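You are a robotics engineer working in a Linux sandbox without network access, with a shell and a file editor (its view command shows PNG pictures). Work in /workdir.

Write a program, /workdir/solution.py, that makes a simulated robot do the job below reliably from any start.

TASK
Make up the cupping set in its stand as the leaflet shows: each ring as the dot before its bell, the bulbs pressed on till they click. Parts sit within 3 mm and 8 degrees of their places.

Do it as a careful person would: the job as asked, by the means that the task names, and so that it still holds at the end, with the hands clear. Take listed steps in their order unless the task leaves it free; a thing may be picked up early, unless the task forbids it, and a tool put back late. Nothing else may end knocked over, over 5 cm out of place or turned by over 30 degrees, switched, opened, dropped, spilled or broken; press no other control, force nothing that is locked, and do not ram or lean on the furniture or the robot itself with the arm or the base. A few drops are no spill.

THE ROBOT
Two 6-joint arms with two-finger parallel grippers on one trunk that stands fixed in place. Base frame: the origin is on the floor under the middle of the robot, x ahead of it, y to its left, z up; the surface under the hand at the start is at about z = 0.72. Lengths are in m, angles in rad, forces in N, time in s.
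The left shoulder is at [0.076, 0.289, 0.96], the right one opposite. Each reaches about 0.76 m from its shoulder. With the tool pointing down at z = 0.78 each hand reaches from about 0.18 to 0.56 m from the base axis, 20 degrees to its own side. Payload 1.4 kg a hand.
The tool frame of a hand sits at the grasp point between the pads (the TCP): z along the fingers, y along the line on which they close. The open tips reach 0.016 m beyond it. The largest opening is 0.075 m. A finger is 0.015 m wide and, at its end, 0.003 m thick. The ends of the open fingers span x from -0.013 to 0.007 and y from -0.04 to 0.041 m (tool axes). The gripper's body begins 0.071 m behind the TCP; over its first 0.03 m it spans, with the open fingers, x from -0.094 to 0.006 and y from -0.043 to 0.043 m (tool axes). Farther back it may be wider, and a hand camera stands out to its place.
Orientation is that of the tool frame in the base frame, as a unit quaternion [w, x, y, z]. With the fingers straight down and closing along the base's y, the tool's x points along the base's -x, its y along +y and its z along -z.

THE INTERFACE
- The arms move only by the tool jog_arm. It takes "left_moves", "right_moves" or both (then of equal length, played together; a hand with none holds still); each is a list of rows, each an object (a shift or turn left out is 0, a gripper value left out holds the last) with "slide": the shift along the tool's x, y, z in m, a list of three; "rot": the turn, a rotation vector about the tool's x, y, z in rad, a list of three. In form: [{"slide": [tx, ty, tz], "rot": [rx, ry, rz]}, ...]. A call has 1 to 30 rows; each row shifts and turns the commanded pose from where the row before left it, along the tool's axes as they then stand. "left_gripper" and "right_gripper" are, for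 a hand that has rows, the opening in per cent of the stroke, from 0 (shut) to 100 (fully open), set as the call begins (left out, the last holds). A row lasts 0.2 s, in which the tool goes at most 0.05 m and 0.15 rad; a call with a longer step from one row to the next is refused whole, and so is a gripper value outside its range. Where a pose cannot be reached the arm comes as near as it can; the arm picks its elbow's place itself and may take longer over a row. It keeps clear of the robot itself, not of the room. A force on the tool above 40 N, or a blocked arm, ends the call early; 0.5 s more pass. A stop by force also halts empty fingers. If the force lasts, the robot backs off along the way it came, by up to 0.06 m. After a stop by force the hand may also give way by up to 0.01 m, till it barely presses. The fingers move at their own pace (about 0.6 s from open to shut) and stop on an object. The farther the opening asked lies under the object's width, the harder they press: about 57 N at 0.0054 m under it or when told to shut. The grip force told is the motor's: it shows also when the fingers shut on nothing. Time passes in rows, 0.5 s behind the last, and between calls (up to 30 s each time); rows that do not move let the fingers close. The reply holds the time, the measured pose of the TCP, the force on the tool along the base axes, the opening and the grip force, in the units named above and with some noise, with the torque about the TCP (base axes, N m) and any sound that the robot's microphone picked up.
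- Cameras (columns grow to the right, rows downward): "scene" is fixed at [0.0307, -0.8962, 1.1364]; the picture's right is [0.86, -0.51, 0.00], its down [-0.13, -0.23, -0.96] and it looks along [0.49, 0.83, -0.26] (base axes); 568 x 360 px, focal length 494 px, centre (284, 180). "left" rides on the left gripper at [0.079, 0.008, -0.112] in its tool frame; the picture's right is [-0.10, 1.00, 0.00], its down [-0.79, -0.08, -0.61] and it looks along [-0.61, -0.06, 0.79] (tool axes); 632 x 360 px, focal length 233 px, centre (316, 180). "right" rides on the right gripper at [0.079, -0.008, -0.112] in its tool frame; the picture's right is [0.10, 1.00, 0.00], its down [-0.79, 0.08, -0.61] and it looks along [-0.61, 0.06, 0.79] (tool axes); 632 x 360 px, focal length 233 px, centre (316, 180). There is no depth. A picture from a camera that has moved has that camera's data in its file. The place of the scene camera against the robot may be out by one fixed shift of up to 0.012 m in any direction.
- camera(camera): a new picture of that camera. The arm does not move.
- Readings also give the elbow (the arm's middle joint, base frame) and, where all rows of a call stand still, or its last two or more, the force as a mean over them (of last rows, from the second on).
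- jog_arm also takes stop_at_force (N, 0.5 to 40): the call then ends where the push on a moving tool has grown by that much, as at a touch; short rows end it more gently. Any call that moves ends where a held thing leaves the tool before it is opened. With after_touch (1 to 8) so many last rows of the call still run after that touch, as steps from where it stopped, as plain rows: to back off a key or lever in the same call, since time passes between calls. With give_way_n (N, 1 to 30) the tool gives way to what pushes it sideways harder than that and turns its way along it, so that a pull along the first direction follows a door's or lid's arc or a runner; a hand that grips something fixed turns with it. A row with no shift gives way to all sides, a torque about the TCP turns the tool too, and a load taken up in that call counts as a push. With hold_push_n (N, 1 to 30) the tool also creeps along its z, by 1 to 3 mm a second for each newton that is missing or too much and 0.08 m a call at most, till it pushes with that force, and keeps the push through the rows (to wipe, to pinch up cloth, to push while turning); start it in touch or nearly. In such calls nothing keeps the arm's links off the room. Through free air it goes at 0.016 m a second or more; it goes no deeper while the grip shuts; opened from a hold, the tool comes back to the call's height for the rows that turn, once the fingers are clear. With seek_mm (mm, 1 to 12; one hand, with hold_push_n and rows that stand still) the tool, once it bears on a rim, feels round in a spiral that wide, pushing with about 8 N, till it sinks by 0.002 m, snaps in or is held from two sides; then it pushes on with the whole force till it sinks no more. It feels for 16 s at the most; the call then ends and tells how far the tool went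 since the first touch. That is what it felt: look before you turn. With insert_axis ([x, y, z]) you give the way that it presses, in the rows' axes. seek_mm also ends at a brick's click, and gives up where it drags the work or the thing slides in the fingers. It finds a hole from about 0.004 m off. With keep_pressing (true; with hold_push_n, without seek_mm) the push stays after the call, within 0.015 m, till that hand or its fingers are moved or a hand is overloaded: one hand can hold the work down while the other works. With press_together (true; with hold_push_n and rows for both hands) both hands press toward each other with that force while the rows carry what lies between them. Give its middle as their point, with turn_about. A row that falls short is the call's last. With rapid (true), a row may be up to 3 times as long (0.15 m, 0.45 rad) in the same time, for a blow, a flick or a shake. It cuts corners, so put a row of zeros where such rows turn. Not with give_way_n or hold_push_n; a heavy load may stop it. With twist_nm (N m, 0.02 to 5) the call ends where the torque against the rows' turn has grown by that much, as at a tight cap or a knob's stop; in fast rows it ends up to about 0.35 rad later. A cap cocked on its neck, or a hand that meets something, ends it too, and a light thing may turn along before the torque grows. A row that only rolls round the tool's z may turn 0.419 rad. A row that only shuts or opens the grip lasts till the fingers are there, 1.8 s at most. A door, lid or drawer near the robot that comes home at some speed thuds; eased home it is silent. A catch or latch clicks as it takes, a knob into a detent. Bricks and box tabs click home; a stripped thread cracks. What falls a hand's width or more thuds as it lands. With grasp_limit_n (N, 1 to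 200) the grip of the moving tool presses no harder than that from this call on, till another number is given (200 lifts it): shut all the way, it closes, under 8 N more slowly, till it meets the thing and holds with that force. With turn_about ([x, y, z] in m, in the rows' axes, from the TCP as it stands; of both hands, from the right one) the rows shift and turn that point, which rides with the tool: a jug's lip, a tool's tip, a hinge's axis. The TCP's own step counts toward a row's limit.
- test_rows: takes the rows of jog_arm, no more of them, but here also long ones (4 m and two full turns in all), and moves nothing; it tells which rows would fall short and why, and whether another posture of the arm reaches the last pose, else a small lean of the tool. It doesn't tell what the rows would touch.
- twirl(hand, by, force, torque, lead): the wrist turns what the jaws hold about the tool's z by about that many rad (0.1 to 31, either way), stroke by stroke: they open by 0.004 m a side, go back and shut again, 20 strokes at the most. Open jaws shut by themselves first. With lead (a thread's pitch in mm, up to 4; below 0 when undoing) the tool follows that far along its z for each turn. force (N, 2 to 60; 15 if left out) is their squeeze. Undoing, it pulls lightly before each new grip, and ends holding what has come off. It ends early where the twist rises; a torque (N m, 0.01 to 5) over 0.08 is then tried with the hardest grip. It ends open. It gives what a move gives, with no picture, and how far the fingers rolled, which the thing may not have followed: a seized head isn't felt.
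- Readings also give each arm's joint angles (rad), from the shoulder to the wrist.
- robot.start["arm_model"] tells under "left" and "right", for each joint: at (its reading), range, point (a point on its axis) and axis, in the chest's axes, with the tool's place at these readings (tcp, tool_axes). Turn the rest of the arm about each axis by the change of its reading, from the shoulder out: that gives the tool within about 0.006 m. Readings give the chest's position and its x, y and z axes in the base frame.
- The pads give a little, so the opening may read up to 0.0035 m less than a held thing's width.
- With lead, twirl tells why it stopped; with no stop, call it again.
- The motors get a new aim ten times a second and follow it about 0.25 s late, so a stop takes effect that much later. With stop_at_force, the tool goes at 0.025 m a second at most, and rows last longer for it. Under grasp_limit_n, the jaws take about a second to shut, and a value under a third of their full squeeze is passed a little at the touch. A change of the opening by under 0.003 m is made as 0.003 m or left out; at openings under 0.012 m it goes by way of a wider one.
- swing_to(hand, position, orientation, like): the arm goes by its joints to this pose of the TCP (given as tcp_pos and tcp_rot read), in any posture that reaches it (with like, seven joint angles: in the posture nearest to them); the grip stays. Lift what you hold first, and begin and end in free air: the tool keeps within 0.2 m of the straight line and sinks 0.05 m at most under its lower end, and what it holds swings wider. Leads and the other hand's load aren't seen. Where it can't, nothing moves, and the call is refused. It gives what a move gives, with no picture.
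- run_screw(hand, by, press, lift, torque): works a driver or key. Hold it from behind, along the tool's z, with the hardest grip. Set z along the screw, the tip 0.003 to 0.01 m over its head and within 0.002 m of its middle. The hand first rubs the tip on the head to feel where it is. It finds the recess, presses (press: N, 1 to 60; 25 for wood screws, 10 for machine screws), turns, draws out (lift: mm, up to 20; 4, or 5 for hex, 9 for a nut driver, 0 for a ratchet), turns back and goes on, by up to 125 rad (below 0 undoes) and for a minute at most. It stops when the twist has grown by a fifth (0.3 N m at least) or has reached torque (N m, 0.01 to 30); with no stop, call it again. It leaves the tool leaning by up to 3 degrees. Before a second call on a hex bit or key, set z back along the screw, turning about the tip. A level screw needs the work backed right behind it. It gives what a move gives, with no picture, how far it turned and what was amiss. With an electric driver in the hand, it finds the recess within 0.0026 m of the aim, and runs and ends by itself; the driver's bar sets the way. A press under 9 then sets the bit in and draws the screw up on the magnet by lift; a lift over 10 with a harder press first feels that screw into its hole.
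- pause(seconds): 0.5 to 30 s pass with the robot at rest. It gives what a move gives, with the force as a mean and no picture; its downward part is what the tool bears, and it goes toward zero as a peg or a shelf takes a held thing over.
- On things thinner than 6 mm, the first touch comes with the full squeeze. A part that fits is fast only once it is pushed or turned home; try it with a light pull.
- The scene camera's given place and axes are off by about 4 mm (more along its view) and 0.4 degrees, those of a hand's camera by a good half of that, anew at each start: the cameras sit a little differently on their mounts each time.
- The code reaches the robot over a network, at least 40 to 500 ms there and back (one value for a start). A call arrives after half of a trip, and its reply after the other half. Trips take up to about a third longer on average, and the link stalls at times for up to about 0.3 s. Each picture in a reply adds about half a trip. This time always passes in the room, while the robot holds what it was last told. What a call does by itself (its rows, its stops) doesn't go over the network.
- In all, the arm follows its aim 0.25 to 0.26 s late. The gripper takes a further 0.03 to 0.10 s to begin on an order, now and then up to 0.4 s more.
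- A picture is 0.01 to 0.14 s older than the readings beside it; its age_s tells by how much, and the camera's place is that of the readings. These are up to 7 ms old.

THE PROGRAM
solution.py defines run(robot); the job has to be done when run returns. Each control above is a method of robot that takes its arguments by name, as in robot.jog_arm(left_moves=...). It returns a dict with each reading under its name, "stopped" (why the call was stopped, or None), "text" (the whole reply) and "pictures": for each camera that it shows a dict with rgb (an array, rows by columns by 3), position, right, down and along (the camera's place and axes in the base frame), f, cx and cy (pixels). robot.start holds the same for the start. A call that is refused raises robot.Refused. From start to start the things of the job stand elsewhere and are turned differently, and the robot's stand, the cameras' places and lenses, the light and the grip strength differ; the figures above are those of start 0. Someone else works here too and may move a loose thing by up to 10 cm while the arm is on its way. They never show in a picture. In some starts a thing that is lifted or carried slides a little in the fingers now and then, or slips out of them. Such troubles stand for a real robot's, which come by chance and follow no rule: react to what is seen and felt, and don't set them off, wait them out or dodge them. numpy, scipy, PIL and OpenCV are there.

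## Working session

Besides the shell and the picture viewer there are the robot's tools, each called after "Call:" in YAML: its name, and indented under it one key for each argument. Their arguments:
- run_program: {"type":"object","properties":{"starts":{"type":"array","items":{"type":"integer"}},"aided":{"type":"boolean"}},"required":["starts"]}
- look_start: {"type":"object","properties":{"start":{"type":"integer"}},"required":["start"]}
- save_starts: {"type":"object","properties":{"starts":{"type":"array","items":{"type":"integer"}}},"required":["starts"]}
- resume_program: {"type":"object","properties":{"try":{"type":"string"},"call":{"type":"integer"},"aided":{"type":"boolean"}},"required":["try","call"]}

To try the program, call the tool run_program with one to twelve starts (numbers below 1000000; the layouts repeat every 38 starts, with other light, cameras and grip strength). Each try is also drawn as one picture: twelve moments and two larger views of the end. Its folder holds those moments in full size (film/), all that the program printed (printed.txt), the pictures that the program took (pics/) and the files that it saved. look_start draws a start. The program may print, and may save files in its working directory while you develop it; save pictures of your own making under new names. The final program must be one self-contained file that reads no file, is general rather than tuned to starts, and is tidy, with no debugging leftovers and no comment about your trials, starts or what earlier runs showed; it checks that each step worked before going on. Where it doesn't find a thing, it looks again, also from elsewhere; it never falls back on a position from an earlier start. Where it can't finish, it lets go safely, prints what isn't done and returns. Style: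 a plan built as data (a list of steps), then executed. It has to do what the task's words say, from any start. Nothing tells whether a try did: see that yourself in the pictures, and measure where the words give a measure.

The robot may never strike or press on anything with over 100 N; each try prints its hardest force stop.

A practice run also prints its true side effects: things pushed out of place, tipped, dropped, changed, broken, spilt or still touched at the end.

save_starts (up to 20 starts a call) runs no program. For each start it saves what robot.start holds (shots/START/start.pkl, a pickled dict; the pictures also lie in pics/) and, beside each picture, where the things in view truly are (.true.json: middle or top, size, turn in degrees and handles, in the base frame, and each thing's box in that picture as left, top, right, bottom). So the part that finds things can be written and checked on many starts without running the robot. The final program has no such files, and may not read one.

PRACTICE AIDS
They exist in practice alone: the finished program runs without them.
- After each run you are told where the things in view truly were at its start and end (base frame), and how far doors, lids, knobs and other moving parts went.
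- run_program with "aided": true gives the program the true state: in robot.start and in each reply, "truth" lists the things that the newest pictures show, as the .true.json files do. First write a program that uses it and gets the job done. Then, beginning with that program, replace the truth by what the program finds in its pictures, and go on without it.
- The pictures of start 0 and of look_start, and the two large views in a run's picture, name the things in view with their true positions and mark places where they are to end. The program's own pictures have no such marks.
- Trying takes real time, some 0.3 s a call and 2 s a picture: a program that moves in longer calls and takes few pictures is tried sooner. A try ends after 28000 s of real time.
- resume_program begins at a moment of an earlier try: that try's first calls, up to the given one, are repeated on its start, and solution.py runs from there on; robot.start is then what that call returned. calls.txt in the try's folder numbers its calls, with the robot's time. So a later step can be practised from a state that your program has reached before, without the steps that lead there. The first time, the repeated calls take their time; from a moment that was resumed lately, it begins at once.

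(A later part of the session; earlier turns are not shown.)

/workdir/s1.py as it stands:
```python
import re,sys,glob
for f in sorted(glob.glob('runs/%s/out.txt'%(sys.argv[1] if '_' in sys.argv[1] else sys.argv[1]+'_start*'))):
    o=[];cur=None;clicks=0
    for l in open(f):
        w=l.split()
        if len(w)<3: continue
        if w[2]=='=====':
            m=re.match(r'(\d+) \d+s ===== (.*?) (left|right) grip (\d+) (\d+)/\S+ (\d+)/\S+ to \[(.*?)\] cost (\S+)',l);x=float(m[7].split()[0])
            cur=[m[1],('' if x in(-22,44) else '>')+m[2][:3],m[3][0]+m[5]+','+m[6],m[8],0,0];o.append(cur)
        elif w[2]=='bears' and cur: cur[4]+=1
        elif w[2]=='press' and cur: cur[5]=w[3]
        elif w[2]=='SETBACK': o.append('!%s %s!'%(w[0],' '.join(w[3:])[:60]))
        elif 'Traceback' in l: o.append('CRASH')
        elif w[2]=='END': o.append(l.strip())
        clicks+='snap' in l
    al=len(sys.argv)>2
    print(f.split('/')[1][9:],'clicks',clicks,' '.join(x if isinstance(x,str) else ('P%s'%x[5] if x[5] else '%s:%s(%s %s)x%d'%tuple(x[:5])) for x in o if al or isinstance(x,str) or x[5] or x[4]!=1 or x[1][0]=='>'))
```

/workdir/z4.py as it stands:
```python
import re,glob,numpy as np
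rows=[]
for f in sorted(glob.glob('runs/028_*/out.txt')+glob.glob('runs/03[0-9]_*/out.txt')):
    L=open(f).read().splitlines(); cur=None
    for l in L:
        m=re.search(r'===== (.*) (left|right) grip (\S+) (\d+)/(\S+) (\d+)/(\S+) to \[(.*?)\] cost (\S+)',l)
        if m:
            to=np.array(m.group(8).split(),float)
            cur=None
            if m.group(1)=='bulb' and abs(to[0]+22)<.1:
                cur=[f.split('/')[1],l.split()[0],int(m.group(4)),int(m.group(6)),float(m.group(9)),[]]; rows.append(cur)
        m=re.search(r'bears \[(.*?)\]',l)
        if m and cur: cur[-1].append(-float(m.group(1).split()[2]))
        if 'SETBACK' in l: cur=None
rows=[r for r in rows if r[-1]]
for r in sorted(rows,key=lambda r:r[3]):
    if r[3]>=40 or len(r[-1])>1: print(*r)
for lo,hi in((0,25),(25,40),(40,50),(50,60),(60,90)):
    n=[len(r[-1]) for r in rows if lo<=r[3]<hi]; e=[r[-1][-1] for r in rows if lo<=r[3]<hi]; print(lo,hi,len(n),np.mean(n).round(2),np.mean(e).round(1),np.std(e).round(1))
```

Call:
run_program:
  starts: [103,101,44,80,92,73,112,113,114,115,116,117]
  aided: true

```text
start 103: the program ran to its end; ended at 1302 s after 732 calls; force stops 0; side effects: none; picture: runs/032_start103/film.png
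truly, at the start (base frame, m): tiny cupping bell middle [0.525, 0.24, 0.759], turned -90.0 degrees; size ring middle [0.363, 0.085, 0.725], turned -12.0 degrees; small cupping bell middle [0.674, 0.183, 0.759], turned 123.0 degrees; size ring middle [0.413, 0.064, 0.733], turned 58.0 degrees; medium cupping bell middle [0.684, 0.091, 0.759], turned 62.0 degrees; size ring middle [0.323, -0.111, 0.725], turned 105.0 degrees; large cupping bell middle [0.551, -0.205, 0.759], turned 177.0 degrees; size ring middle [0.414, -0.043, 0.733], turned 67.0 degrees; glide oil bottle middle [0.679, -0.025, 0.771], turned -8.0 degrees; jade mushroom middle [0.646, 0.251, 0.753], turned 96.0 degrees; suction bulb middle [0.371, 0.272, 0.736], turned 140.0 degrees; suction bulb middle [0.422, 0.348, 0.736], turned -134.0 degrees; suction bulb middle [0.447, -0.244, 0.736], turned -135.0 degrees; suction bulb middle [0.468, -0.163, 0.744], turned 159.0 degrees; yellow toner plug middle [0.442, -0.284, 0.726], turned 90.0 degrees; cupping stand middle [0.56, 0.04, 0.74], turned -90.0 degrees
truly, at the end (base frame, m): tiny cupping bell middle [0.535, 0.147, 0.775], turned -114.0 degrees; size ring middle [0.535, 0.147, 0.788], turned 92.0 degrees; small cupping bell middle [0.536, 0.085, 0.775], turned 133.0 degrees; size ring middle [0.535, 0.085, 0.788], turned 38.0 degrees; medium cupping bell middle [0.535, 0.018, 0.775], turned 47.0 degrees; size ring middle [0.535, 0.018, 0.789], turned 135.0 degrees; large cupping bell middle [0.535, -0.057, 0.775], turned -160.0 degrees; size ring middle [0.535, -0.057, 0.789], turned -113.0 degrees; glide oil bottle middle [0.601, 0.109, 0.779], turned 7.0 degrees; jade mushroom middle [0.602, -0.02, 0.761], turned 74.0 degrees; suction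 bulb middle [0.535, 0.018, 0.818], turned 158.0 degrees; suction bulb middle [0.536, 0.085, 0.818], turned 145.0 degrees; suction bulb middle [0.535, 0.147, 0.818], turned -102.0 degrees; suction bulb middle [0.535, -0.057, 0.818], turned -147.0 degrees; orange toner plug middle [0.442, -0.412, 0.726], turned 90.0 degrees; red toner plug middle [0.442, -0.369, 0.726], turned 90.0 degrees

start 101: the program ran to its end; ended at 1291 s after 715 calls; force stops 0; side effects: none; picture: runs/032_start101/film.png
truly, at the start (base frame, m): tiny cupping bell middle [0.477, 0.155, 0.759], turned -53.0 degrees; size ring middle [0.382, 0.063, 0.733], turned -22.0 degrees; small cupping bell middle [0.646, -0.065, 0.759], turned -43.0 degrees; size ring middle [0.308, -0.301, 0.725], turned 155.0 degrees; medium cupping bell middle [0.567, -0.246, 0.759], turned 85.0 degrees; size ring middle [0.271, -0.215, 0.725], turned 176.0 degrees; large cupping bell middle [0.478, -0.26, 0.759], turned -90.0 degrees; size ring middle [0.311, -0.107, 0.725], turned -94.0 degrees; glide oil bottle middle [0.64, -0.178, 0.771], turned 94.0 degrees; jade mushroom middle [0.643, 0.084, 0.753], turned 114.0 degrees; suction bulb middle [0.318, 0.014, 0.736], turned -1.0 degrees; suction bulb middle [0.394, 0.247, 0.736], turned 77.0 degrees; suction bulb middle [0.406, -0.162, 0.744], turned -36.0 degrees; suction bulb middle [0.427, -0.336, 0.736], turned -37.0 degrees; yellow toner plug middle [0.392, -0.384, 0.726], turned 90.0 degrees; purple toner plug middle [0.392, -0.427, 0.726], turned 90.0 degrees
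truly, at the end (base frame, m): tiny cupping bell middle [0.487, 0.048, 0.775], turned -57.0 degrees; size ring middle [0.486, 0.049, 0.788], turned 77.0 degrees; small cupping bell middle [0.488, -0.014, 0.775], turned -32.0 degrees; size ring middle [0.488, -0.013, 0.788], turned 75.0 degrees; medium cupping bell middle [0.486, -0.082, 0.775], turned 105.0 degrees; size ring middle [0.486, -0.082, 0.789], turned 53.0 degrees; large cupping bell middle [0.486, -0.157, 0.775], turned -76.0 degrees; size ring middle [0.486, -0.158, 0.789], turned -146.0 degrees; glide oil bottle middle [0.553, 0.009, 0.779], turned 117.0 degrees; jade mushroom middle [0.553, -0.12, 0.761], turned 84.0 degrees; suction bulb middle [0.486, -0.082, 0.818], turned -126.0 degrees; suction bulb middle [0.488, -0.014, 0.818], turned 120.0 degrees; suction bulb middle [0.487, 0.048, 0.818], turned 91.0 degrees; suction bulb middle [0.486, -0.157, 0.818], turned -72.0 degrees; purple toner plug middle [0.392, -0.427, 0.726], turned 90.0 degrees; yellow toner plug middle [0.392, -0.384, 0.726], turned 90.0 degrees
setback: the blue ring has been moved

start 44: the program ran to its end; ended at 1053 s after 677 calls; force stops 0; side effects: none; picture: runs/032_start44/film.png
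truly, at the start (base frame, m): tiny cupping bell middle [0.475, 0.09, 0.759], turned -90.0 degrees; size ring middle [0.309, 0.087, 0.725], turned 57.0 degrees; small cupping bell middle [0.537, 0.069, 0.759], turned -157.0 degrees; size ring middle [0.32, -0.156, 0.725], turned 84.0 degrees; medium cupping bell middle [0.636, -0.227, 0.759], turned 148.0 degrees; size ring middle [0.277, -0.209, 0.725], turned -11.0 degrees; large cupping bell middle [0.512, -0.308, 0.759], turned -111.0 degrees; size ring middle [0.386, -0.136, 0.735], turned -49.0 degrees; glide oil bottle middle [0.644, -0.084, 0.771], turned -38.0 degrees; jade mushroom middle [0.621, 0.008, 0.753], turned -103.0 degrees; suction bulb middle [0.381, 0.088, 0.744], turned -76.0 degrees; suction bulb middle [0.386, 0.005, 0.744], turned -177.0 degrees; suction bulb middle [0.402, -0.255, 0.751], turned -90.0 degrees; suction bulb middle [0.388, -0.407, 0.736], turned -154.0 degrees; purple face towel middle [0.45, 0.326, 0.743], its own corners [[0.378, 0.404, 0.728], [0.372, 0.247, 0.739], [0.514, 0.255, 0.753], [0.466, 0.382, 0.763]], 29% lying open; white towel dish middle [0.45, 0.325, 0.74], turned -90.0 degrees
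truly, at the end (base frame, m): tiny cupping bell middle [0.486, -0.003, 0.775], turned -98.0 degrees; size ring middle [0.486, -0.003, 0.788], turned -52.0 degrees; small cupping bell middle [0.485, -0.063, 0.775], turned -178.0 degrees; size ring middle [0.485, -0.063, 0.788], turned 175.0 degrees; medium cupping bell middle [0.485, -0.131, 0.775], turned 148.0 degrees; size ring middle [0.485, -0.131, 0.789], turned -10.0 degrees; large cupping bell middle [0.485, -0.207, 0.775], turned -95.0 degrees; size ring middle [0.485, -0.206, 0.789], turned 5.0 degrees; glide oil bottle middle [0.551, -0.041, 0.779], turned -32.0 degrees; jade mushroom middle [0.551, -0.171, 0.761], turned -118.0 degrees; suction bulb middle [0.486, -0.003, 0.818], turned -165.0 degrees; suction bulb middle [0.485, -0.063, 0.818], turned 101.0 degrees; suction bulb middle [0.485, -0.131, 0.818], turned -90.0 degrees; suction bulb middle [0.485, -0.207, 0.818], turned 103.0 degrees; yellow toner plug middle [0.392, -0.434, 0.726], turned 90.0 degrees; purple toner plug middle [0.392, -0.477, 0.726], turned 90.0 degrees

start 80: the program ran to its end; ended at 1322 s after 937 calls; force stops 0; side effects: none; picture: runs/032_start80/film.png
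truly, at the start (base frame, m): tiny cupping bell middle [0.518, 0.208, 0.734], turned 14.0 degrees; size ring middle [0.366, 0.011, 0.725], turned -109.0 degrees; small cupping bell middle [0.709, 0.107, 0.759], turned 180.0 degrees; size ring middle [0.356, -0.273, 0.725], turned 11.0 degrees; medium cupping bell middle [0.657, -0.284, 0.759], turned 98.0 degrees; size ring middle [0.403, -0.336, 0.73], turned 71.0 degrees; large cupping bell middle [0.528, -0.31, 0.759], turned -90.0 degrees; size ring middle [0.354, -0.169, 0.725], turned 160.0 degrees; glide oil bottle middle [0.697, -0.19, 0.771], turned 135.0 degrees; jade mushroom middle [0.684, -0.062, 0.753], turned 117.0 degrees; suction bulb middle [0.334, 0.159, 0.736], turned 178.0 degrees; suction bulb middle [0.36, 0.072, 0.736], turned 180.0 degrees; suction bulb middle [0.47, -0.168, 0.744], turned 63.0 degrees; suction bulb middle [0.452, -0.325, 0.751], turned -90.0 degrees; purple face towel middle [0.5, 0.326, 0.743], its own corners [[0.428, 0.404, 0.728], [0.422, 0.247, 0.739], [0.564, 0.255, 0.753], [0.516, 0.382, 0.763]], 29% lying open; white towel dish middle [0.5, 0.325, 0.74], turned -90.0 degrees
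truly, at the end (base frame, m): tiny cupping bell middle [0.533, -0.003, 0.775], turned 79.0 degrees; size ring middle [0.534, -0.003, 0.788], turned -127.0 degrees; small cupping bell middle [0.534, -0.065, 0.775], turned 114.0 degrees; size ring middle [0.534, -0.065, 0.788], turned 148.0 degrees; medium cupping bell middle [0.535, -0.133, 0.775], turned 110.0 degrees; size ring middle [0.534, -0.133, 0.789], turned -12.0 degrees; large cupping bell middle [0.536, -0.207, 0.775], turned -73.0 degrees; size ring middle [0.536, -0.207, 0.789], turned -132.0 degrees; glide oil bottle middle [0.6, -0.04, 0.779], turned 150.0 degrees; jade mushroom middle [0.602, -0.171, 0.761], turned 110.0 degrees; suction bulb middle [0.533, -0.003, 0.818], turned 116.0 degrees; suction bulb middle [0.534, -0.065, 0.818], turned 134.0 degrees; suction bulb middle [0.535, -0.133, 0.818], turned 102.0 degrees; suction bulb middle [0.536, -0.207, 0.818], turned -82.0 degrees; yellow toner plug middle [0.442, -0.434, 0.726], turned 90.0 degrees; purple toner plug middle [0.442, -0.477, 0.726], turned 90.0 degrees

start 92: the program ran to its end; ended at 1580 s after 1002 calls; force stops 0; side effects: none; picture: runs/032_start92/film.png
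truly, at the start (base frame, m): tiny cupping bell middle [0.487, 0.214, 0.733], turned -9.0 degrees; size ring middle [0.377, 0.179, 0.725], turned -2.0 degrees; small cupping bell middle [0.703, -0.025, 0.759], turned 108.0 degrees; size ring middle [0.329, -0.183, 0.725], turned 169.0 degrees; medium cupping bell middle [0.699, -0.257, 0.759], turned -1.0 degrees; size ring middle [0.413, -0.328, 0.733], turned -9.0 degrees; large cupping bell middle [0.528, -0.31, 0.759], turned -90.0 degrees; size ring middle [0.368, -0.101, 0.725], turned -41.0 degrees; glide oil bottle middle [0.705, -0.319, 0.771], turned 128.0 degrees; jade mushroom middle [0.645, 0.092, 0.753], turned 42.0 degrees; suction bulb middle [0.504, 0.089, 0.744], turned -179.0 degrees; suction bulb middle [0.442, 0.002, 0.744], turned 164.0 degrees; suction bulb middle [0.452, -0.255, 0.751], turned -90.0 degrees; suction bulb middle [0.485, -0.389, 0.739], turned -101.0 degrees; purple face towel middle [0.5, 0.326, 0.743], its own corners [[0.428, 0.404, 0.728], [0.422, 0.247, 0.739], [0.564, 0.255, 0.753], [0.516, 0.382, 0.763]], 29% lying open; white towel dish middle [0.5, 0.325, 0.74], turned -90.0 degrees
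truly, at the end (base frame, m): tiny cupping bell middle [0.535, -0.002, 0.775], turned 167.0 degrees; size ring middle [0.535, -0.003, 0.788], turned -12.0 degrees; small cupping bell middle [0.537, -0.064, 0.775], turned 106.0 degrees; size ring middle [0.537, -0.064, 0.788], turned 60.0 degrees; medium cupping bell middle [0.536, -0.132, 0.775], turned 16.0 degrees; size ring middle [0.536, -0.132, 0.789], turned -82.0 degrees; large cupping bell middle [0.539, -0.207, 0.775], turned -44.0 degrees; size ring middle [0.539, -0.207, 0.789], turned -133.0 degrees; glide oil bottle middle [0.603, -0.04, 0.779], turned 149.0 degrees; jade mushroom middle [0.603, -0.17, 0.761], turned -10.0 degrees; suction bulb middle [0.536, -0.132, 0.818], turned 110.0 degrees; suction bulb middle [0.535, -0.002, 0.818], turned 140.0 degrees; suction bulb middle [0.539, -0.207, 0.818], turned -90.0 degrees; suction bulb middle [0.537, -0.064, 0.818], turned -72.0 degrees; yellow toner plug middle [0.442, -0.434, 0.726], turned 89.0 degrees; purple toner plug middle [0.442, -0.477, 0.726], turned 90.0 degrees
setback: the bulb doesn't sit in its place
setback: the bulb doesn't sit in its place

start 73: the program ran to its end; ended at 1156 s after 713 calls; force stops 0; side effects: none; picture: runs/032_start73/film.png
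truly, at the start (base frame, m): tiny cupping bell middle [0.462, 0.258, 0.733], turned 148.0 degrees; size ring middle [0.428, 0.212, 0.725], turned 95.0 degrees; small cupping bell middle [0.627, 0.051, 0.759], turned 80.0 degrees; size ring middle [0.368, -0.083, 0.733], turned -87.0 degrees; medium cupping bell middle [0.652, -0.239, 0.759], turned 0.0 degrees; size ring middle [0.262, -0.289, 0.725], turned 113.0 degrees; large cupping bell middle [0.478, -0.26, 0.759], turned -90.0 degrees; size ring middle [0.298, -0.118, 0.725], turned 39.0 degrees; glide oil bottle middle [0.642, -0.018, 0.771], turned -18.0 degrees; jade mushroom middle [0.651, -0.139, 0.753], turned -151.0 degrees; suction bulb middle [0.331, 0.238, 0.736], turned 34.0 degrees; suction bulb middle [0.272, 0.116, 0.736], turned -38.0 degrees; suction bulb middle [0.402, -0.205, 0.751], turned -90.0 degrees; suction bulb middle [0.468, -0.357, 0.736], turned -152.0 degrees; yellow toner plug middle [0.392, -0.384, 0.726], turned 90.0 degrees; cupping stand middle [0.51, -0.06, 0.74], turned -90.0 degrees
truly, at the end (base frame, m): tiny cupping bell middle [0.488, 0.048, 0.775], turned -2.0 degrees; size ring middle [0.488, 0.048, 0.788], turned 14.0 degrees; small cupping bell middle [0.487, -0.012, 0.775], turned 86.0 degrees; size ring middle [0.487, -0.012, 0.788], turned 153.0 degrees; medium cupping bell middle [0.487, -0.08, 0.775], turned 8.0 degrees; size ring middle [0.486, -0.08, 0.789], turned -13.0 degrees; large cupping bell middle [0.486, -0.156, 0.775], turned -83.0 degrees; size ring middle [0.486, -0.155, 0.789], turned -21.0 degrees; glide oil bottle middle [0.554, 0.01, 0.779], turned -11.0 degrees; jade mushroom middle [0.552, -0.121, 0.761], turned -144.0 degrees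; suction bulb middle [0.488, 0.048, 0.818], turned 88.0 degrees; suction bulb middle [0.486, -0.156, 0.818], turned -118.0 degrees; suction bulb middle [0.487, -0.08, 0.818], turned -75.0 degrees; suction bulb middle [0.487, -0.012, 0.818], turned -95.0 degrees; purple toner plug middle [0.392, -0.427, 0.726], turned 90.0 degrees; yellow toner plug middle [0.392, -0.384, 0.726], turned 90.0 degrees

start 112: the program ran to its end; ended at 1103 s after 621 calls; force stops 0; side effects: none; picture: runs/032_start112/film.png
truly, at the start (base frame, m): tiny cupping bell middle [0.491, 0.238, 0.759], turned -91.0 degrees; size ring middle [0.352, 0.093, 0.73], turned -42.0 degrees; small cupping bell middle [0.545, 0.16, 0.759], turned -90.0 degrees; size ring middle [0.367, -0.085, 0.733], turned -161.0 degrees; medium cupping bell middle [0.59, -0.208, 0.759], turned -43.0 degrees; size ring middle [0.318, -0.284, 0.725], turned 159.0 degrees; large cupping bell middle [0.478, -0.227, 0.759], turned 159.0 degrees; size ring middle [0.268, -0.229, 0.725], turned 136.0 degrees; glide oil bottle middle [0.637, -0.05, 0.771], turned -147.0 degrees; jade mushroom middle [0.629, 0.132, 0.753], turned -71.0 degrees; suction bulb middle [0.285, 0.063, 0.736], turned 140.0 degrees; suction bulb middle [0.444, 0.181, 0.744], turned -25.0 degrees; suction bulb middle [0.397, -0.288, 0.736], turned -113.0 degrees; suction bulb middle [0.402, -0.225, 0.751], turned -90.0 degrees; cupping stand middle [0.51, -0.01, 0.74], turned -90.0 degrees; parts board middle [0.515, -0.01, 0.73], turned -90.0 degrees
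truly, at the end (base frame, m): tiny cupping bell middle [0.487, 0.099, 0.775], turned -114.0 degrees; size ring middle [0.487, 0.099, 0.788], turned 22.0 degrees; small cupping bell middle [0.486, 0.037, 0.775], turned -69.0 degrees; size ring middle [0.486, 0.037, 0.788], turned 26.0 degrees; medium cupping bell middle [0.486, -0.031, 0.775], turned -20.0 degrees; size ring middle [0.486, -0.031, 0.789], turned -65.0 degrees; large cupping bell middle [0.486, -0.107, 0.775], turned 174.0 degrees; size ring middle [0.486, -0.106, 0.789], turned 38.0 degrees; glide oil bottle middle [0.553, 0.059, 0.779], turned -134.0 degrees; jade mushroom middle [0.553, -0.07, 0.761], turned -85.0 degrees; suction bulb middle [0.486, 0.037, 0.818], turned 166.0 degrees; suction bulb middle [0.487, 0.099, 0.818], turned -74.0 degrees; suction bulb middle [0.486, -0.031, 0.818], turned -155.0 degrees; suction bulb middle [0.486, -0.107, 0.818], turned -52.0 degrees; red toner plug middle [0.392, -0.419, 0.726], turned 90.0 degrees; purple toner plug middle [0.392, -0.377, 0.726], turned 90.0 degrees

start 113: the program ran to its end; ended at 1366 s after 876 calls; force stops 0; side effects: none; picture: runs/032_start113/film.png
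truly, at the start (base frame, m): tiny cupping bell middle [0.525, 0.24, 0.759], turned -90.0 degrees; size ring middle [0.426, 0.352, 0.725], turned -11.0 degrees; small cupping bell middle [0.645, 0.26, 0.759], turned 164.0 degrees; size ring middle [0.4, -0.17, 0.729], turned -137.0 degrees; medium cupping bell middle [0.683, -0.01, 0.759], turned 2.0 degrees; size ring middle [0.345, 0.031, 0.725], turned -172.0 degrees; large cupping bell middle [0.539, -0.206, 0.759], turned -86.0 degrees; size ring middle [0.402, 0.009, 0.73], turned 22.0 degrees; glide oil bottle middle [0.668, -0.13, 0.771], turned 112.0 degrees; jade mushroom middle [0.689, 0.094, 0.753], turned 107.0 degrees; suction bulb middle [0.363, 0.149, 0.736], turned 71.0 degrees; suction bulb middle [0.497, 0.32, 0.736], turned 20.0 degrees; suction bulb middle [0.452, -0.105, 0.751], turned -90.0 degrees; suction bulb middle [0.452, -0.175, 0.751], turned -90.0 degrees; yellow toner plug middle [0.442, -0.284, 0.726], turned 90.0 degrees; purple toner plug middle [0.442, -0.327, 0.726], turned 90.0 degrees
truly, at the end (base frame, m): tiny cupping bell middle [0.538, 0.148, 0.775], turned -96.0 degrees; size ring middle [0.538, 0.148, 0.788], turned -106.0 degrees; small cupping bell middle [0.537, 0.087, 0.775], turned 158.0 degrees; size ring middle [0.538, 0.087, 0.788], turned 23.0 degrees; medium cupping bell middle [0.537, 0.019, 0.775], turned 33.0 degrees; size ring middle [0.537, 0.02, 0.789], turned 173.0 degrees; large cupping bell middle [0.536, -0.056, 0.775], turned -60.0 degrees; size ring middle [0.536, -0.056, 0.789], turned 151.0 degrees; glide oil bottle middle [0.604, 0.11, 0.779], turned 133.0 degrees; jade mushroom middle [0.603, -0.021, 0.761], turned 68.0 degrees; suction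 bulb middle [0.537, 0.087, 0.818], turned 149.0 degrees; suction bulb middle [0.538, 0.148, 0.818], turned 118.0 degrees; suction bulb middle [0.537, 0.019, 0.818], turned -75.0 degrees; suction bulb middle [0.536, -0.056, 0.818], turned -82.0 degrees; orange toner plug middle [0.442, -0.412, 0.726], turned 90.0 degrees; red toner plug middle [0.442, -0.369, 0.726], turned 90.0 degrees

start 114: the program ran to its end; ended at 1121 s after 692 calls; force stops 0; side effects: none; picture: runs/032_start114/film.png
truly, at the start (base frame, m): tiny cupping bell middle [0.49, 0.116, 0.759], turned -70.0 degrees; size ring middle [0.355, 0.016, 0.731], turned 131.0 degrees; small cupping bell middle [0.547, 0.14, 0.759], turned -90.0 degrees; size ring middle [0.311, -0.097, 0.725], turned 90.0 degrees; medium cupping bell middle [0.555, -0.26, 0.759], turned -90.0 degrees; size ring middle [0.296, -0.037, 0.725], turned 108.0 degrees; large cupping bell middle [0.478, -0.26, 0.759], turned -90.0 degrees; size ring middle [0.295, -0.159, 0.725], turned 162.0 degrees; glide oil bottle middle [0.613, -0.173, 0.771], turned -79.0 degrees; jade mushroom middle [0.623, 0.072, 0.753], turned -147.0 degrees; suction bulb middle [0.406, 0.238, 0.736], turned -102.0 degrees; suction bulb middle [0.37, 0.091, 0.744], turned 2.0 degrees; suction bulb middle [0.417, -0.241, 0.744], turned 77.0 degrees; suction bulb middle [0.411, -0.343, 0.736], turned -145.0 degrees; purple face towel middle [0.45, 0.376, 0.743], its own corners [[0.378, 0.454, 0.728], [0.372, 0.297, 0.739], [0.514, 0.305, 0.753], [0.466, 0.432, 0.763]], 29% lying open; white towel dish middle [0.45, 0.375, 0.74], turned -90.0 degrees
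truly, at the end (base frame, m): tiny cupping bell middle [0.486, 0.048, 0.775], turned -72.0 degrees; size ring middle [0.487, 0.048, 0.788], turned -100.0 degrees; small cupping bell middle [0.488, -0.013, 0.775], turned -62.0 degrees; size ring middle [0.488, -0.013, 0.788], turned -167.0 degrees; medium cupping bell middle [0.487, -0.081, 0.775], turned -114.0 degrees; size ring middle [0.486, -0.081, 0.789], turned 25.0 degrees; large cupping bell middle [0.487, -0.156, 0.775], turned -114.0 degrees; size ring middle [0.487, -0.156, 0.789], turned 136.0 degrees; glide oil bottle middle [0.554, 0.01, 0.779], turned -57.0 degrees; jade mushroom middle [0.554, -0.121, 0.761], turned -147.0 degrees; suction bulb middle [0.486, 0.048, 0.818], turned 71.0 degrees; suction bulb middle [0.488, -0.013, 0.818], turned 104.0 degrees; suction bulb middle [0.487, -0.081, 0.818], turned -175.0 degrees; suction bulb middle [0.487, -0.156, 0.818], turned -166.0 degrees; yellow toner plug middle [0.392, -0.384, 0.726], turned 90.0 degrees; purple toner plug middle [0.392, -0.427, 0.726], turned 90.0 degrees
setback: the large bell has been moved

start 115: the program ran to its end; ended at 1220 s after 762 calls; force stops 0; side effects: none; picture: runs/032_start115/film.png
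truly, at the start (base frame, m): tiny cupping bell middle [0.479, 0.261, 0.759], turned 134.0 degrees; size ring middle [0.309, 0.346, 0.725], turned -172.0 degrees; small cupping bell middle [0.651, 0.233, 0.759], turned 157.0 degrees; size ring middle [0.312, 0.071, 0.725], turned 20.0 degrees; medium cupping bell middle [0.615, -0.094, 0.759], turned -85.0 degrees; size ring middle [0.316, -0.088, 0.725], turned -29.0 degrees; large cupping bell middle [0.478, -0.11, 0.759], turned -90.0 degrees; size ring middle [0.398, 0.015, 0.735], turned -162.0 degrees; glide oil bottle middle [0.632, -0.029, 0.771], turned 38.0 degrees; jade mushroom middle [0.622, 0.122, 0.753], turned 100.0 degrees; suction bulb middle [0.422, 0.333, 0.744], turned -172.0 degrees; suction bulb middle [0.301, 0.184, 0.736], turned -148.0 degrees; suction bulb middle [0.439, -0.2, 0.736], turned -172.0 degrees; suction bulb middle [0.402, -0.125, 0.751], turned -90.0 degrees; yellow toner plug middle [0.392, -0.234, 0.726], turned 90.0 degrees; cupping stand middle [0.51, 0.09, 0.74], turned -90.0 degrees
truly, at the end (base frame, m): tiny cupping bell middle [0.486, 0.198, 0.775], turned 110.0 degrees; size ring middle [0.485, 0.198, 0.788], turned 95.0 degrees; small cupping bell middle [0.486, 0.137, 0.775], turned 157.0 degrees; size ring middle [0.486, 0.137, 0.788], turned 70.0 degrees; medium cupping bell middle [0.487, 0.069, 0.775], turned -62.0 degrees; size ring middle [0.487, 0.069, 0.789], turned 34.0 degrees; large cupping bell middle [0.487, -0.006, 0.775], turned -73.0 degrees; size ring middle [0.487, -0.006, 0.789], turned -104.0 degrees; glide oil bottle middle [0.552, 0.16, 0.779], turned 54.0 degrees; jade mushroom middle [0.552, 0.031, 0.761], turned 85.0 degrees;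 suction bulb middle [0.487, 0.069, 0.818], turned -162.0 degrees; suction bulb middle [0.486, 0.198, 0.818], turned 166.0 degrees; suction bulb middle [0.486, 0.137, 0.818], turned -123.0 degrees; suction bulb middle [0.487, -0.006, 0.818], turned -81.0 degrees; blue toner plug middle [0.392, -0.404, 0.726], turned 90.0 degrees; green toner plug middle [0.392, -0.447, 0.726], turned 90.0 degrees
setback: the bulb has been moved
setback: the yellow ring isn't where it was

start 116: the program ran to its end; ended at 1268 s after 748 calls; force stops 0; side effects: none; picture: runs/032_start116/film.png
truly, at the start (base frame, m): tiny cupping bell middle [0.513, 0.208, 0.759], turned -69.0 degrees; size ring middle [0.432, 0.237, 0.733], turned -40.0 degrees; small cupping bell middle [0.697, 0.1, 0.759], turned -71.0 degrees; size ring middle [0.366, -0.07, 0.725], turned 7.0 degrees; medium cupping bell middle [0.684, -0.028, 0.759], turned -80.0 degrees; size ring middle [0.368, -0.224, 0.725], turned 56.0 degrees; large cupping bell middle [0.528, -0.16, 0.759], turned -90.0 degrees; size ring middle [0.366, 0.011, 0.725], turned -70.0 degrees; glide oil bottle middle [0.605, -0.168, 0.771], turned 27.0 degrees; jade mushroom middle [0.608, 0.237, 0.753], turned 117.0 degrees; suction bulb middle [0.345, 0.186, 0.736], turned -147.0 degrees; suction bulb middle [0.431, 0.351, 0.736], turned 81.0 degrees; suction bulb middle [0.452, -0.105, 0.751], turned -90.0 degrees; suction bulb middle [0.394, -0.212, 0.736], turned 10.0 degrees; blue toner plug middle [0.442, -0.454, 0.726], turned 90.0 degrees; orange toner plug middle [0.442, -0.412, 0.726], turned 90.0 degrees
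truly, at the end (base frame, m): tiny cupping bell middle [0.535, 0.147, 0.775], turned -76.0 degrees; size ring middle [0.535, 0.148, 0.788], turned 48.0 degrees; small cupping bell middle [0.535, 0.087, 0.775], turned -47.0 degrees; size ring middle [0.536, 0.086, 0.788], turned 69.0 degrees; medium cupping bell middle [0.536, 0.018, 0.775], turned -63.0 degrees; size ring middle [0.536, 0.018, 0.789], turned 54.0 degrees; large cupping bell middle [0.537, -0.059, 0.775], turned -75.0 degrees; size ring middle [0.536, -0.059, 0.789], turned 30.0 degrees; glide oil bottle middle [0.602, 0.109, 0.779], turned 49.0 degrees; jade mushroom middle [0.603, -0.021, 0.761], turned 95.0 degrees; suction bulb middle [0.535, 0.087, 0.818], turned 137.0 degrees; suction bulb middle [0.536, 0.018, 0.818], turned 123.0 degrees; suction bulb middle [0.537, -0.059, 0.818], turned -82.0 degrees; suction bulb middle [0.535, 0.147, 0.818], turned 48.0 degrees; orange toner plug middle [0.442, -0.412, 0.726], turned 90.0 degrees; red toner plug middle [0.442, -0.369, 0.726], turned 90.0 degrees

start 117: the program ran to its end; ended at 1350 s after 837 calls; force stops 0; side effects: none; picture: runs/032_start117/film.png
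truly, at the start (base frame, m): tiny cupping bell middle [0.525, 0.24, 0.759], turned -90.0 degrees; size ring middle [0.372, 0.083, 0.725], turned 94.0 degrees; small cupping bell middle [0.679, 0.123, 0.759], turned -8.0 degrees; size ring middle [0.403, -0.104, 0.73], turned -163.0 degrees; medium cupping bell middle [0.671, 0.041, 0.759], turned 167.0 degrees; size ring middle [0.367, 0.017, 0.725], turned -95.0 degrees; large cupping bell middle [0.528, -0.16, 0.759], turned -90.0 degrees; size ring middle [0.417, 0.011, 0.733], turned 20.0 degrees; glide oil bottle middle [0.667, -0.047, 0.771], turned -150.0 degrees; jade mushroom middle [0.652, 0.258, 0.753], turned -122.0 degrees; suction bulb middle [0.354, 0.248, 0.736], turned 166.0 degrees; suction bulb middle [0.507, 0.349, 0.736], turned 59.0 degrees; suction bulb middle [0.452, -0.105, 0.751], turned -90.0 degrees; suction bulb middle [0.445, -0.245, 0.736], turned -133.0 degrees; cupping stand middle [0.56, 0.04, 0.74], turned -90.0 degrees; blue toner plug middle [0.442, -0.454, 0.726], turned 90.0 degrees
truly, at the end (base frame, m): tiny cupping bell middle [0.537, 0.148, 0.775], turned -113.0 degrees; size ring middle [0.536, 0.147, 0.788], turned 20.0 degrees; small cupping bell middle [0.536, 0.087, 0.775], turned 15.0 degrees; size ring middle [0.536, 0.087, 0.788], turned -46.0 degrees; medium cupping bell middle [0.538, 0.019, 0.775], turned 133.0 degrees; size ring middle [0.538, 0.019, 0.789], turned -163.0 degrees; large cupping bell middle [0.536, -0.056, 0.775], turned -74.0 degrees; size ring middle [0.536, -0.057, 0.789], turned -176.0 degrees; glide oil bottle middle [0.604, 0.11, 0.779], turned -136.0 degrees; jade mushroom middle [0.603, -0.019, 0.761], turned -144.0 degrees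; suction bulb middle [0.536, 0.087, 0.818], turned 131.0 degrees; suction bulb middle [0.537, 0.148, 0.818], turned 138.0 degrees; suction bulb middle [0.536, -0.056, 0.818], turned -89.0 degrees; suction bulb middle [0.538, 0.019, 0.818], turned -113.0 degrees; orange toner plug middle [0.442, -0.412, 0.726], turned 90.0 degrees; red toner plug middle [0.442, -0.369, 0.726], turned 90.0 degrees
setback: the medium bell has been moved
```

```bash
cd /workdir && python s1.py 032 && sed -i "s#glob.glob('runs/028_\*/out.txt')+glob.glob('runs/03\[0-9\]_\*/out.txt')#glob.glob('runs/'+__import__('sys').argv[1]+'_*/out.txt')#" z4.py && python z4.py 032; grep -v "stops so far" runs/032_start92/out.txt | grep -B32 -A3 "SETBACK" | cut -c1-150 | grep -v "drift"
```

```text
101 clicks 4 31:>sma(r40,40 2.1)x1 283:yel(l0,0 1.7)x2 336:blu(r0,0 2.7)x0 !340 the blue ring has been moved! 543:bul(r39,35 1.4)x2 P17 P17 P17 P20 715 1291s END cpu 113
103 clicks 4 30:>med(l45,45 2.3)x1 99:mus(l40,40 1.2)x2 334:gre(l20,15 1.9)x0 551:>bul(l23,9 1.1)x1 581:bul(l26,50 1.2)x3 P20 P17 P20 P20 732 1302s END cpu 138
112 clicks 4 P14 P17 P20 P17 621 1102s END cpu 94
113 clicks 4 30:>mus(l50,50 2.5)x1 65:>med(r55,55 3.4)x1 397:gre(l18,20 3.9)x4 551:bul(l30,30 0.8)x5 635:bul(l29,45 1.3)x2 685:bul(l38,35 1.5)x7 P17 P17 P17 P14 876 1366s END cpu 158
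114 clicks 4 67:mus(l45,45 2.4)x2 128:lar(r0,0 0.8)x0 !131 the large bell has been moved! 347:gre(r0,0 2.3)x2 P17 P17 P14 P14 692 1121s END cpu 117
115 clicks 4 251:yel(l0,0 1.5)x0 !253 the bulb has been moved! 281:yel(l0,0 1.6)x0 !284 the yellow ring isn't where it was! 387:blu(l0,0 2.7)x2 434:pur(r6,15 3.2)x0 438:pur(r5,5 3.3)x3 601:>bul(l30,7 3.1)x1 631:bul(r52,60 3.2)x0 P17 P20 P20 P17 762 1220s END cpu 126
116 clicks 4 30:>sma(l50,50 3.4)x1 67:>med(r50,50 3.2)x1 135:mus(l40,40 1.7)x2 451:blu(r30,30 4.9)x3 615:bul(r31,60 2.5)x2 P17 P20 P17 P17 748 1268s END cpu 117
117 clicks 4 30:>sma(l45,45 1.9)x1 63:>med(l45,45 2.9)x0 !66 the medium bell has been moved! 93:>med(l50,50 3.3)x1 244:lar(r15,15 1.0)x5 466:gre(l18,10 2.3)x0 469:gre(l13,20 2.2)x2 519:pur(r5,5 3.6)x2 P14 P17 P17 P14 837 1350s END cpu 169
44 clicks 4 31:oil(r40,40 1.3)x2 447:bul(l36,40 1.6)x0 519:>bul(r17,17 0.5)x0 523:>bul(l20,21 0.8)x1 554:bul(l30,45 1.2)x0 P17 P17 P17 P17 677 1053s END cpu 116
73 clicks 4 32:>tin(l2,2 0.6)x1 511:bul(r16,75 3.1)x2 558:>bul(r25,7 1.1)x1 P14 P23 P20 P17 713 1156s END cpu 113
80 clicks 4 30:>mus(r50,50 2.2)x1 63:>tin(l2,2 0.4)x1 99:>sma(l50,50 2.4)x1 130:oil(r50,50 1.8)x2 329:tin(l51,45 3.0)x0 332:>tin(l10,10 0.3)x1 401:blu(r23,5 2.6)x0 441:gre(r10,10 2.7)x3 515:pur(r0,0 3.1)x2 564:yel(r25,25 3.3)x7 781:>bul(r29,26 1.3)x1 811:bul(r30,45 1.2)x0 P20 P20 P17 P17 937 1322s END cpu 141
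92 clicks 4 30:>mus(l40,40 1.3)x1 61:>sma(r55,55 4.1)x1 274:>tin(l6,6 0.8)x1 309:>bul(r6,6 0.3)x1 345:tin(r54,45 3.6)x0 383:blu(r0,0 2.7)x2 476:pur(r0,0 3.0)x2 528:yel(l25,25 3.5)x2 647:>bul(l9,9 0.3)x0 652:>bul(l11,11 0.4)x1 715:>bul(r17,8 1.3)x1 P14 P17 P17 840:bul(r25,25 1.8)x0 !847 the bulb doesn't sit in its place! !912 the bulb doesn't sit in its place! P17 1002 1580s END cpu 191
032_start113 551 30 30 0.8 [8.3, 8.3, 8.2, 8.0, -0.3]
032_start101 543 39 35 1.4 [9.2, 2.0]
032_start113 685 38 35 1.5 [13.0, 13.1, 12.9, 10.6, 12.8, 12.9, 3.1]
032_start101 475 30 40 1.0 [0.9]
032_start112 428 33 40 1.1 [1.8]
032_start114 507 34 40 1.4 [2.7]
032_start114 541 34 40 1.6 [2.5]
032_start44 487 38 40 2.2 [2.3]
032_start101 510 28 45 1.2 [1.7]
032_start113 635 29 45 1.3 [9.6, 1.0]
032_start115 531 30 45 1.2 [2.4]
032_start116 549 27 45 1.2 [1.9]
032_start117 646 29 45 1.2 [2.3]
032_start117 681 27 45 1.3 [3.7]
032_start73 588 29 45 1.1 [2.5]
032_start80 706 29 45 1.2 [1.3]
032_start80 815 29 45 1.1 [1.8]
032_start92 615 29 45 1.4 [3.2]
032_start92 874 44 45 3.7 [-1.1]
032_start103 447 25 50 1.2 [1.0]
032_start103 581 26 50 1.2 [11.8, 11.8, 2.6]
032_start112 459 26 50 1.3 [2.0]
032_start114 472 25 50 1.4 [2.4]
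032_start114 574 27 50 2.0 [2.3]
032_start44 558 31 50 1.4 [1.8]
032_start92 684 24 50 1.2 [2.1]
032_start116 583 31 55 1.7 [2.1]
032_start92 939 22 55 1.7 [2.7]
032_start103 481 23 60 1.8 [2.2]
032_start103 519 16 60 2.3 [2.1]
032_start115 567 21 60 2.4 [1.6]
032_start115 637 48 60 3.1 [1.2]
032_start116 615 31 60 2.5 [13.0, 3.2]
032_start117 713 18 60 2.3 [-0.5]
032_start80 747 16 60 1.6 [1.7]
032_start112 495 13 65 2.7 [2.9]
032_start73 478 5 70 2.4 [3.6]
032_start73 511 16 75 3.1 [10.5, 3.4]
032_start92 746 34 80 5.0 [-2.1]
0 25 9 1.0 1.6 0.5
25 40 5 3.2 1.6 1.1
40 50 16 1.06 1.9 1.1
50 60 9 1.22 2.1 0.5
60 90 11 1.18 1.8 1.7
791 1196s   stand now [-1.3 -0.7] 0.4
792 1197s at [ 0.3 -0.2 -1. ]
793 1199s shut 0.0346 0.036 42.5 [ 4.5 -0.5 32.5] [-10.    0.2 -56.4]
794 1201s   press 8 [-0.7 -0.1 -3.4] [-2.7 -0.5  7. ] 0.0346
795 1203s   press 11 [-0.9 -0.2 -4.4] [ 1.4  0.1 12.6] 0.0346
796 1204s   call heard: snap
796 1204s   press 14 [-0.8 -0.  -6.1] [ 0.3  0.6 14.2] 0.0346
801 1211s placed bulb at [-21.7 -97.   99.2] t1 err [-0.7 -0.   1.2] true t0 79/79 0.75 1.0 
801 1211s ===== bulb right grip 29 15/-29 15/-29 to [-22. -21.] cost 0.3 cpu 164
803 1215s placed bulb at [-23.1 -22.2  99.8] t1 err [-0.1 -0.2  0.8] true t0 80/80 0.76 1.0 
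810 1222s at [-0.1 -0.1  1.1]
811 1224s shut 0.0346 0.036 42.2 [ 7.   0.4 30.7] [-14.9   0.  -55.3]
812 1226s   press 8 [-1.1  0.9 -2.1] [-1.5 -1.   7.8] 0.0346
813 1228s   press 11 [-1.4  0.5 -2.9] [ 0.5  0.7 12.7] 0.0346
814 1229s   press 14 [-1.6  0.3 -4. ] [ 1.1  0.5 14.3] 0.0346
815 1230s   call heard: snap
815 1230s   press 17 [-2.1  0.7 -5.8] [-0.5 -0.7 18.4] 0.0346
819 1236s   stand now [-1.6  0.3] 0.4
820 1238s placed bulb at [-23.9 -22.2  98.8] t1 err [ 0.1 -0.2  0.8] true t0 80/80 0.77 1.0 
820 1238s ===== bulb right grip 29 20/-32 20/-32 to [-22.  47.] cost 0.4 cpu 166
822 1241s placed bulb at [-23.1  46.7 100.6] t1 err [-0.1 -0.3  1.6] true t0 60/60 0.61 1.0 
830 1248s at [-0.2  0.8  0.5]
831 1250s shut 0.0346 0.036 44.3 [ 7.9  0.4 29.6] [-19.3   0.1 -54. ]
832 1252s   press 8 [-1.2 -0.3 -4.4] [1.7 1.2 9.3] 0.0346
833 1254s   press 11 [-1.5 -0.9 -5.1] [ 1.5  1.9 13.5] 0.0346
834 1256s   press 14 [-2.3 -0.3 -5.8] [ 4.8  3.1 15.7] 0.0346
835 1257s   call heard: snap
835 1257s   press 17 [-3.4 -0.7 -8.3] [-3.8 -0.6 17.1] 0.0346
840 1265s placed bulb at [-23.8  46.3  99.8] t1 err [-0.8  0.3  1.8] true t0 64/64 0.62 1.0 
840 1265s ===== bulb right grip 29 25/-37 25/-37 to [-22. 108.] cost 1.8 cpu 167
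842 1268s placed bulb at [-24.3 108.1  99. ] t0 err [-35.3  20.1  42. ] true t36 -2/-2 -0.05 1.0 
847 1280s placed bulb at [-24.7 108.2  98.5] t0 err [-35.7  20.2  41.5] true t36 0/0 -0.01 3.0 
847 1280s SETBACK the bulb doesn't sit in its place
874 1346s   stock bulb at [13.4 86.6 56.1] t5 err [ 2.4 -1.4 -0.9] true t36 0.74
874 1346s placed oil bottle at [43.  70.4 57.8] t0 err [ 0.   0.4 -1.2] true t0 57/57 0.63 1.3 
874 1346s placed mushroom at [ 43.  -60.1  40.2] t1 err [ 0.  -0.1 -0.8] true t0 61/61 0.71 2.4 
--
874 1346s placed small bell at [-22.9  46.5  54.8] t1 err [ 0.1  0.5 -0.2] true t0 55/55 0.56 1.1 
874 1346s placed medium bell at [-23.7 -22.1  54.9] t1 err [ 0.3 -0.1 -0.1] true t0 56/56 0.55 0.7 
874 1346s placed large bell at [-21.8 -96.8  54.4] t1 err [-0.8  0.2 -0.6] true t0 63/63 0.63 1.3 
874 1346s placed yellow ring at [-24.4 107.9  68.8] t1 err [-0.4  0.9  0.8] true t1 65/65 0.72 3.8 
874 1346s placed green ring at [-22.8  46.7  69.1] t0 err [0.2 0.7 1.1] true t0 79/79 0.79 1.5 
874 1346s placed blue ring at [-23.2 -22.1  68.7] t1 err [ 0.8 -0.1 -0.3] true t0 76/76 0.72 1.4 
874 1346s placed purple ring at [-21.5 -96.5  69.7] t1 err [-0.5  0.5  0.7] true t0 78/78 0.76 1.2 
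874 1346s placed bulb at [-22.8  46.6  98.6] t0 err [0.2 0.6 0.6] true t0 76/76 0.80 3.0 
874 1346s placed bulb at [-23.7 -22.1  97.9] t0 err [ 0.3 -0.1 -0.1] true t0 73/73 0.80 3.2 
874 1346s placed bulb at [-21.6 -96.9  99.1] t1 err [-0.6  0.1  1.1] true t0 81/81 0.85 3.7 
874 1346s ===== bulb left grip 29 44/-21 45/0 to [-22. 108.] cost 3.7 cpu 179
876 1358s refit bulb at [13.6 86.3 55.5] t0 err [ 2.6 -1.7 -1.5] true t36 65/100 0.64 0.7 
879 1363s   stand now [-1.3  0.1] 0.6
879 1363s refit bulb at [13.6 86.4 55.5] t0 err [ 2.6 -1.6 -1.5] true t36 63/100 0.57 0.8 
882 1365s refit bulb at [12.9 86.2 56.4] t10 err [ 1.9 -1.8 -0.6] true t36 73/100 0.61 0.7 
883 1366s at [-0.1 -0.9  0.9]
884 1370s shut 0.0288 0.036 15.8 [18.4 -0.  31.6] [-40.6  -0.1 -40.5]
885 1370s   stand not fitted 80 188
885 1370s held bulb at [13.  85.9 56.4] t13 err [ 2.  -3.1 -0.6] true t36 0/0 0.30 0.4 hand [ 1.8 -0.3 15. ] [-40.5   2.6 -40.4]
887 1371s   stand now [-1.7 -1.3] 0.5
887 1371s held bulb at [10.5 86.5 85.8] t15 err [ 1.5 -4.5 -0.2] true t37 0/0 0.41 0.5 hand [ 1.8 -0.5 15. ] [-40.4   5.2 -40.3]
889 1375s held bulb at [-26.6 107.8 138.5] t5 err [ 3.4 -2.2 -0.5] true t35 0/0 0.59 0.6 hand [ 1.9 -0.5 15.1] [-40.4   5.  -40.3]
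892 1377s   ring [ 0.1 -0.1  1. ] 31
892 1377s   stand now [-1.8 -0.1] 0.4
892 1377s held bulb at [-25.3 105.8 121.8] t1 err [ 3.7 -1.2  0.8] true t34 0/0 0.54 0.6 hand [ 2.  -0.3 15.2] [-40.5   3.7 -40.4]
899 1385s   ring [ 0.1 -0.   0.9] 19
901 1388s   ring [-0.2  0.3 -2.1] 16
903 1389s   ring [-0.3  0.2 -2.1] 20
903 1389s   bears [-0.7 -0.   1.1]
908 1395s placed bulb at [-24.5 107.4  99.8] t0 err [-1.5 61.4  1.8] true t0 5/5 -0.00 1.0 
912 1406s placed bulb at [-25.4 107.6  99.7] t0 err [-2.4 61.6  1.7] true t0 2/2 0.00 2.8 
912 1406s SETBACK the bulb doesn't sit in its place
939 1472s   stock bulb at [-218.7  175.5   16.9] t77 err [-0.7  0.5  0.9] true t75 0.70
939 1472s placed oil bottle at [42.5 70.4 58. ] t1 err [-0.5  0.4 -1. ] true t0 58/58 0.64 1.4 
939 1472s placed mushroom at [ 42.4 -59.9  40.7] t0 err [-0.6  0.1 -0.3] true t0 62/62 0.73 2.4 
```

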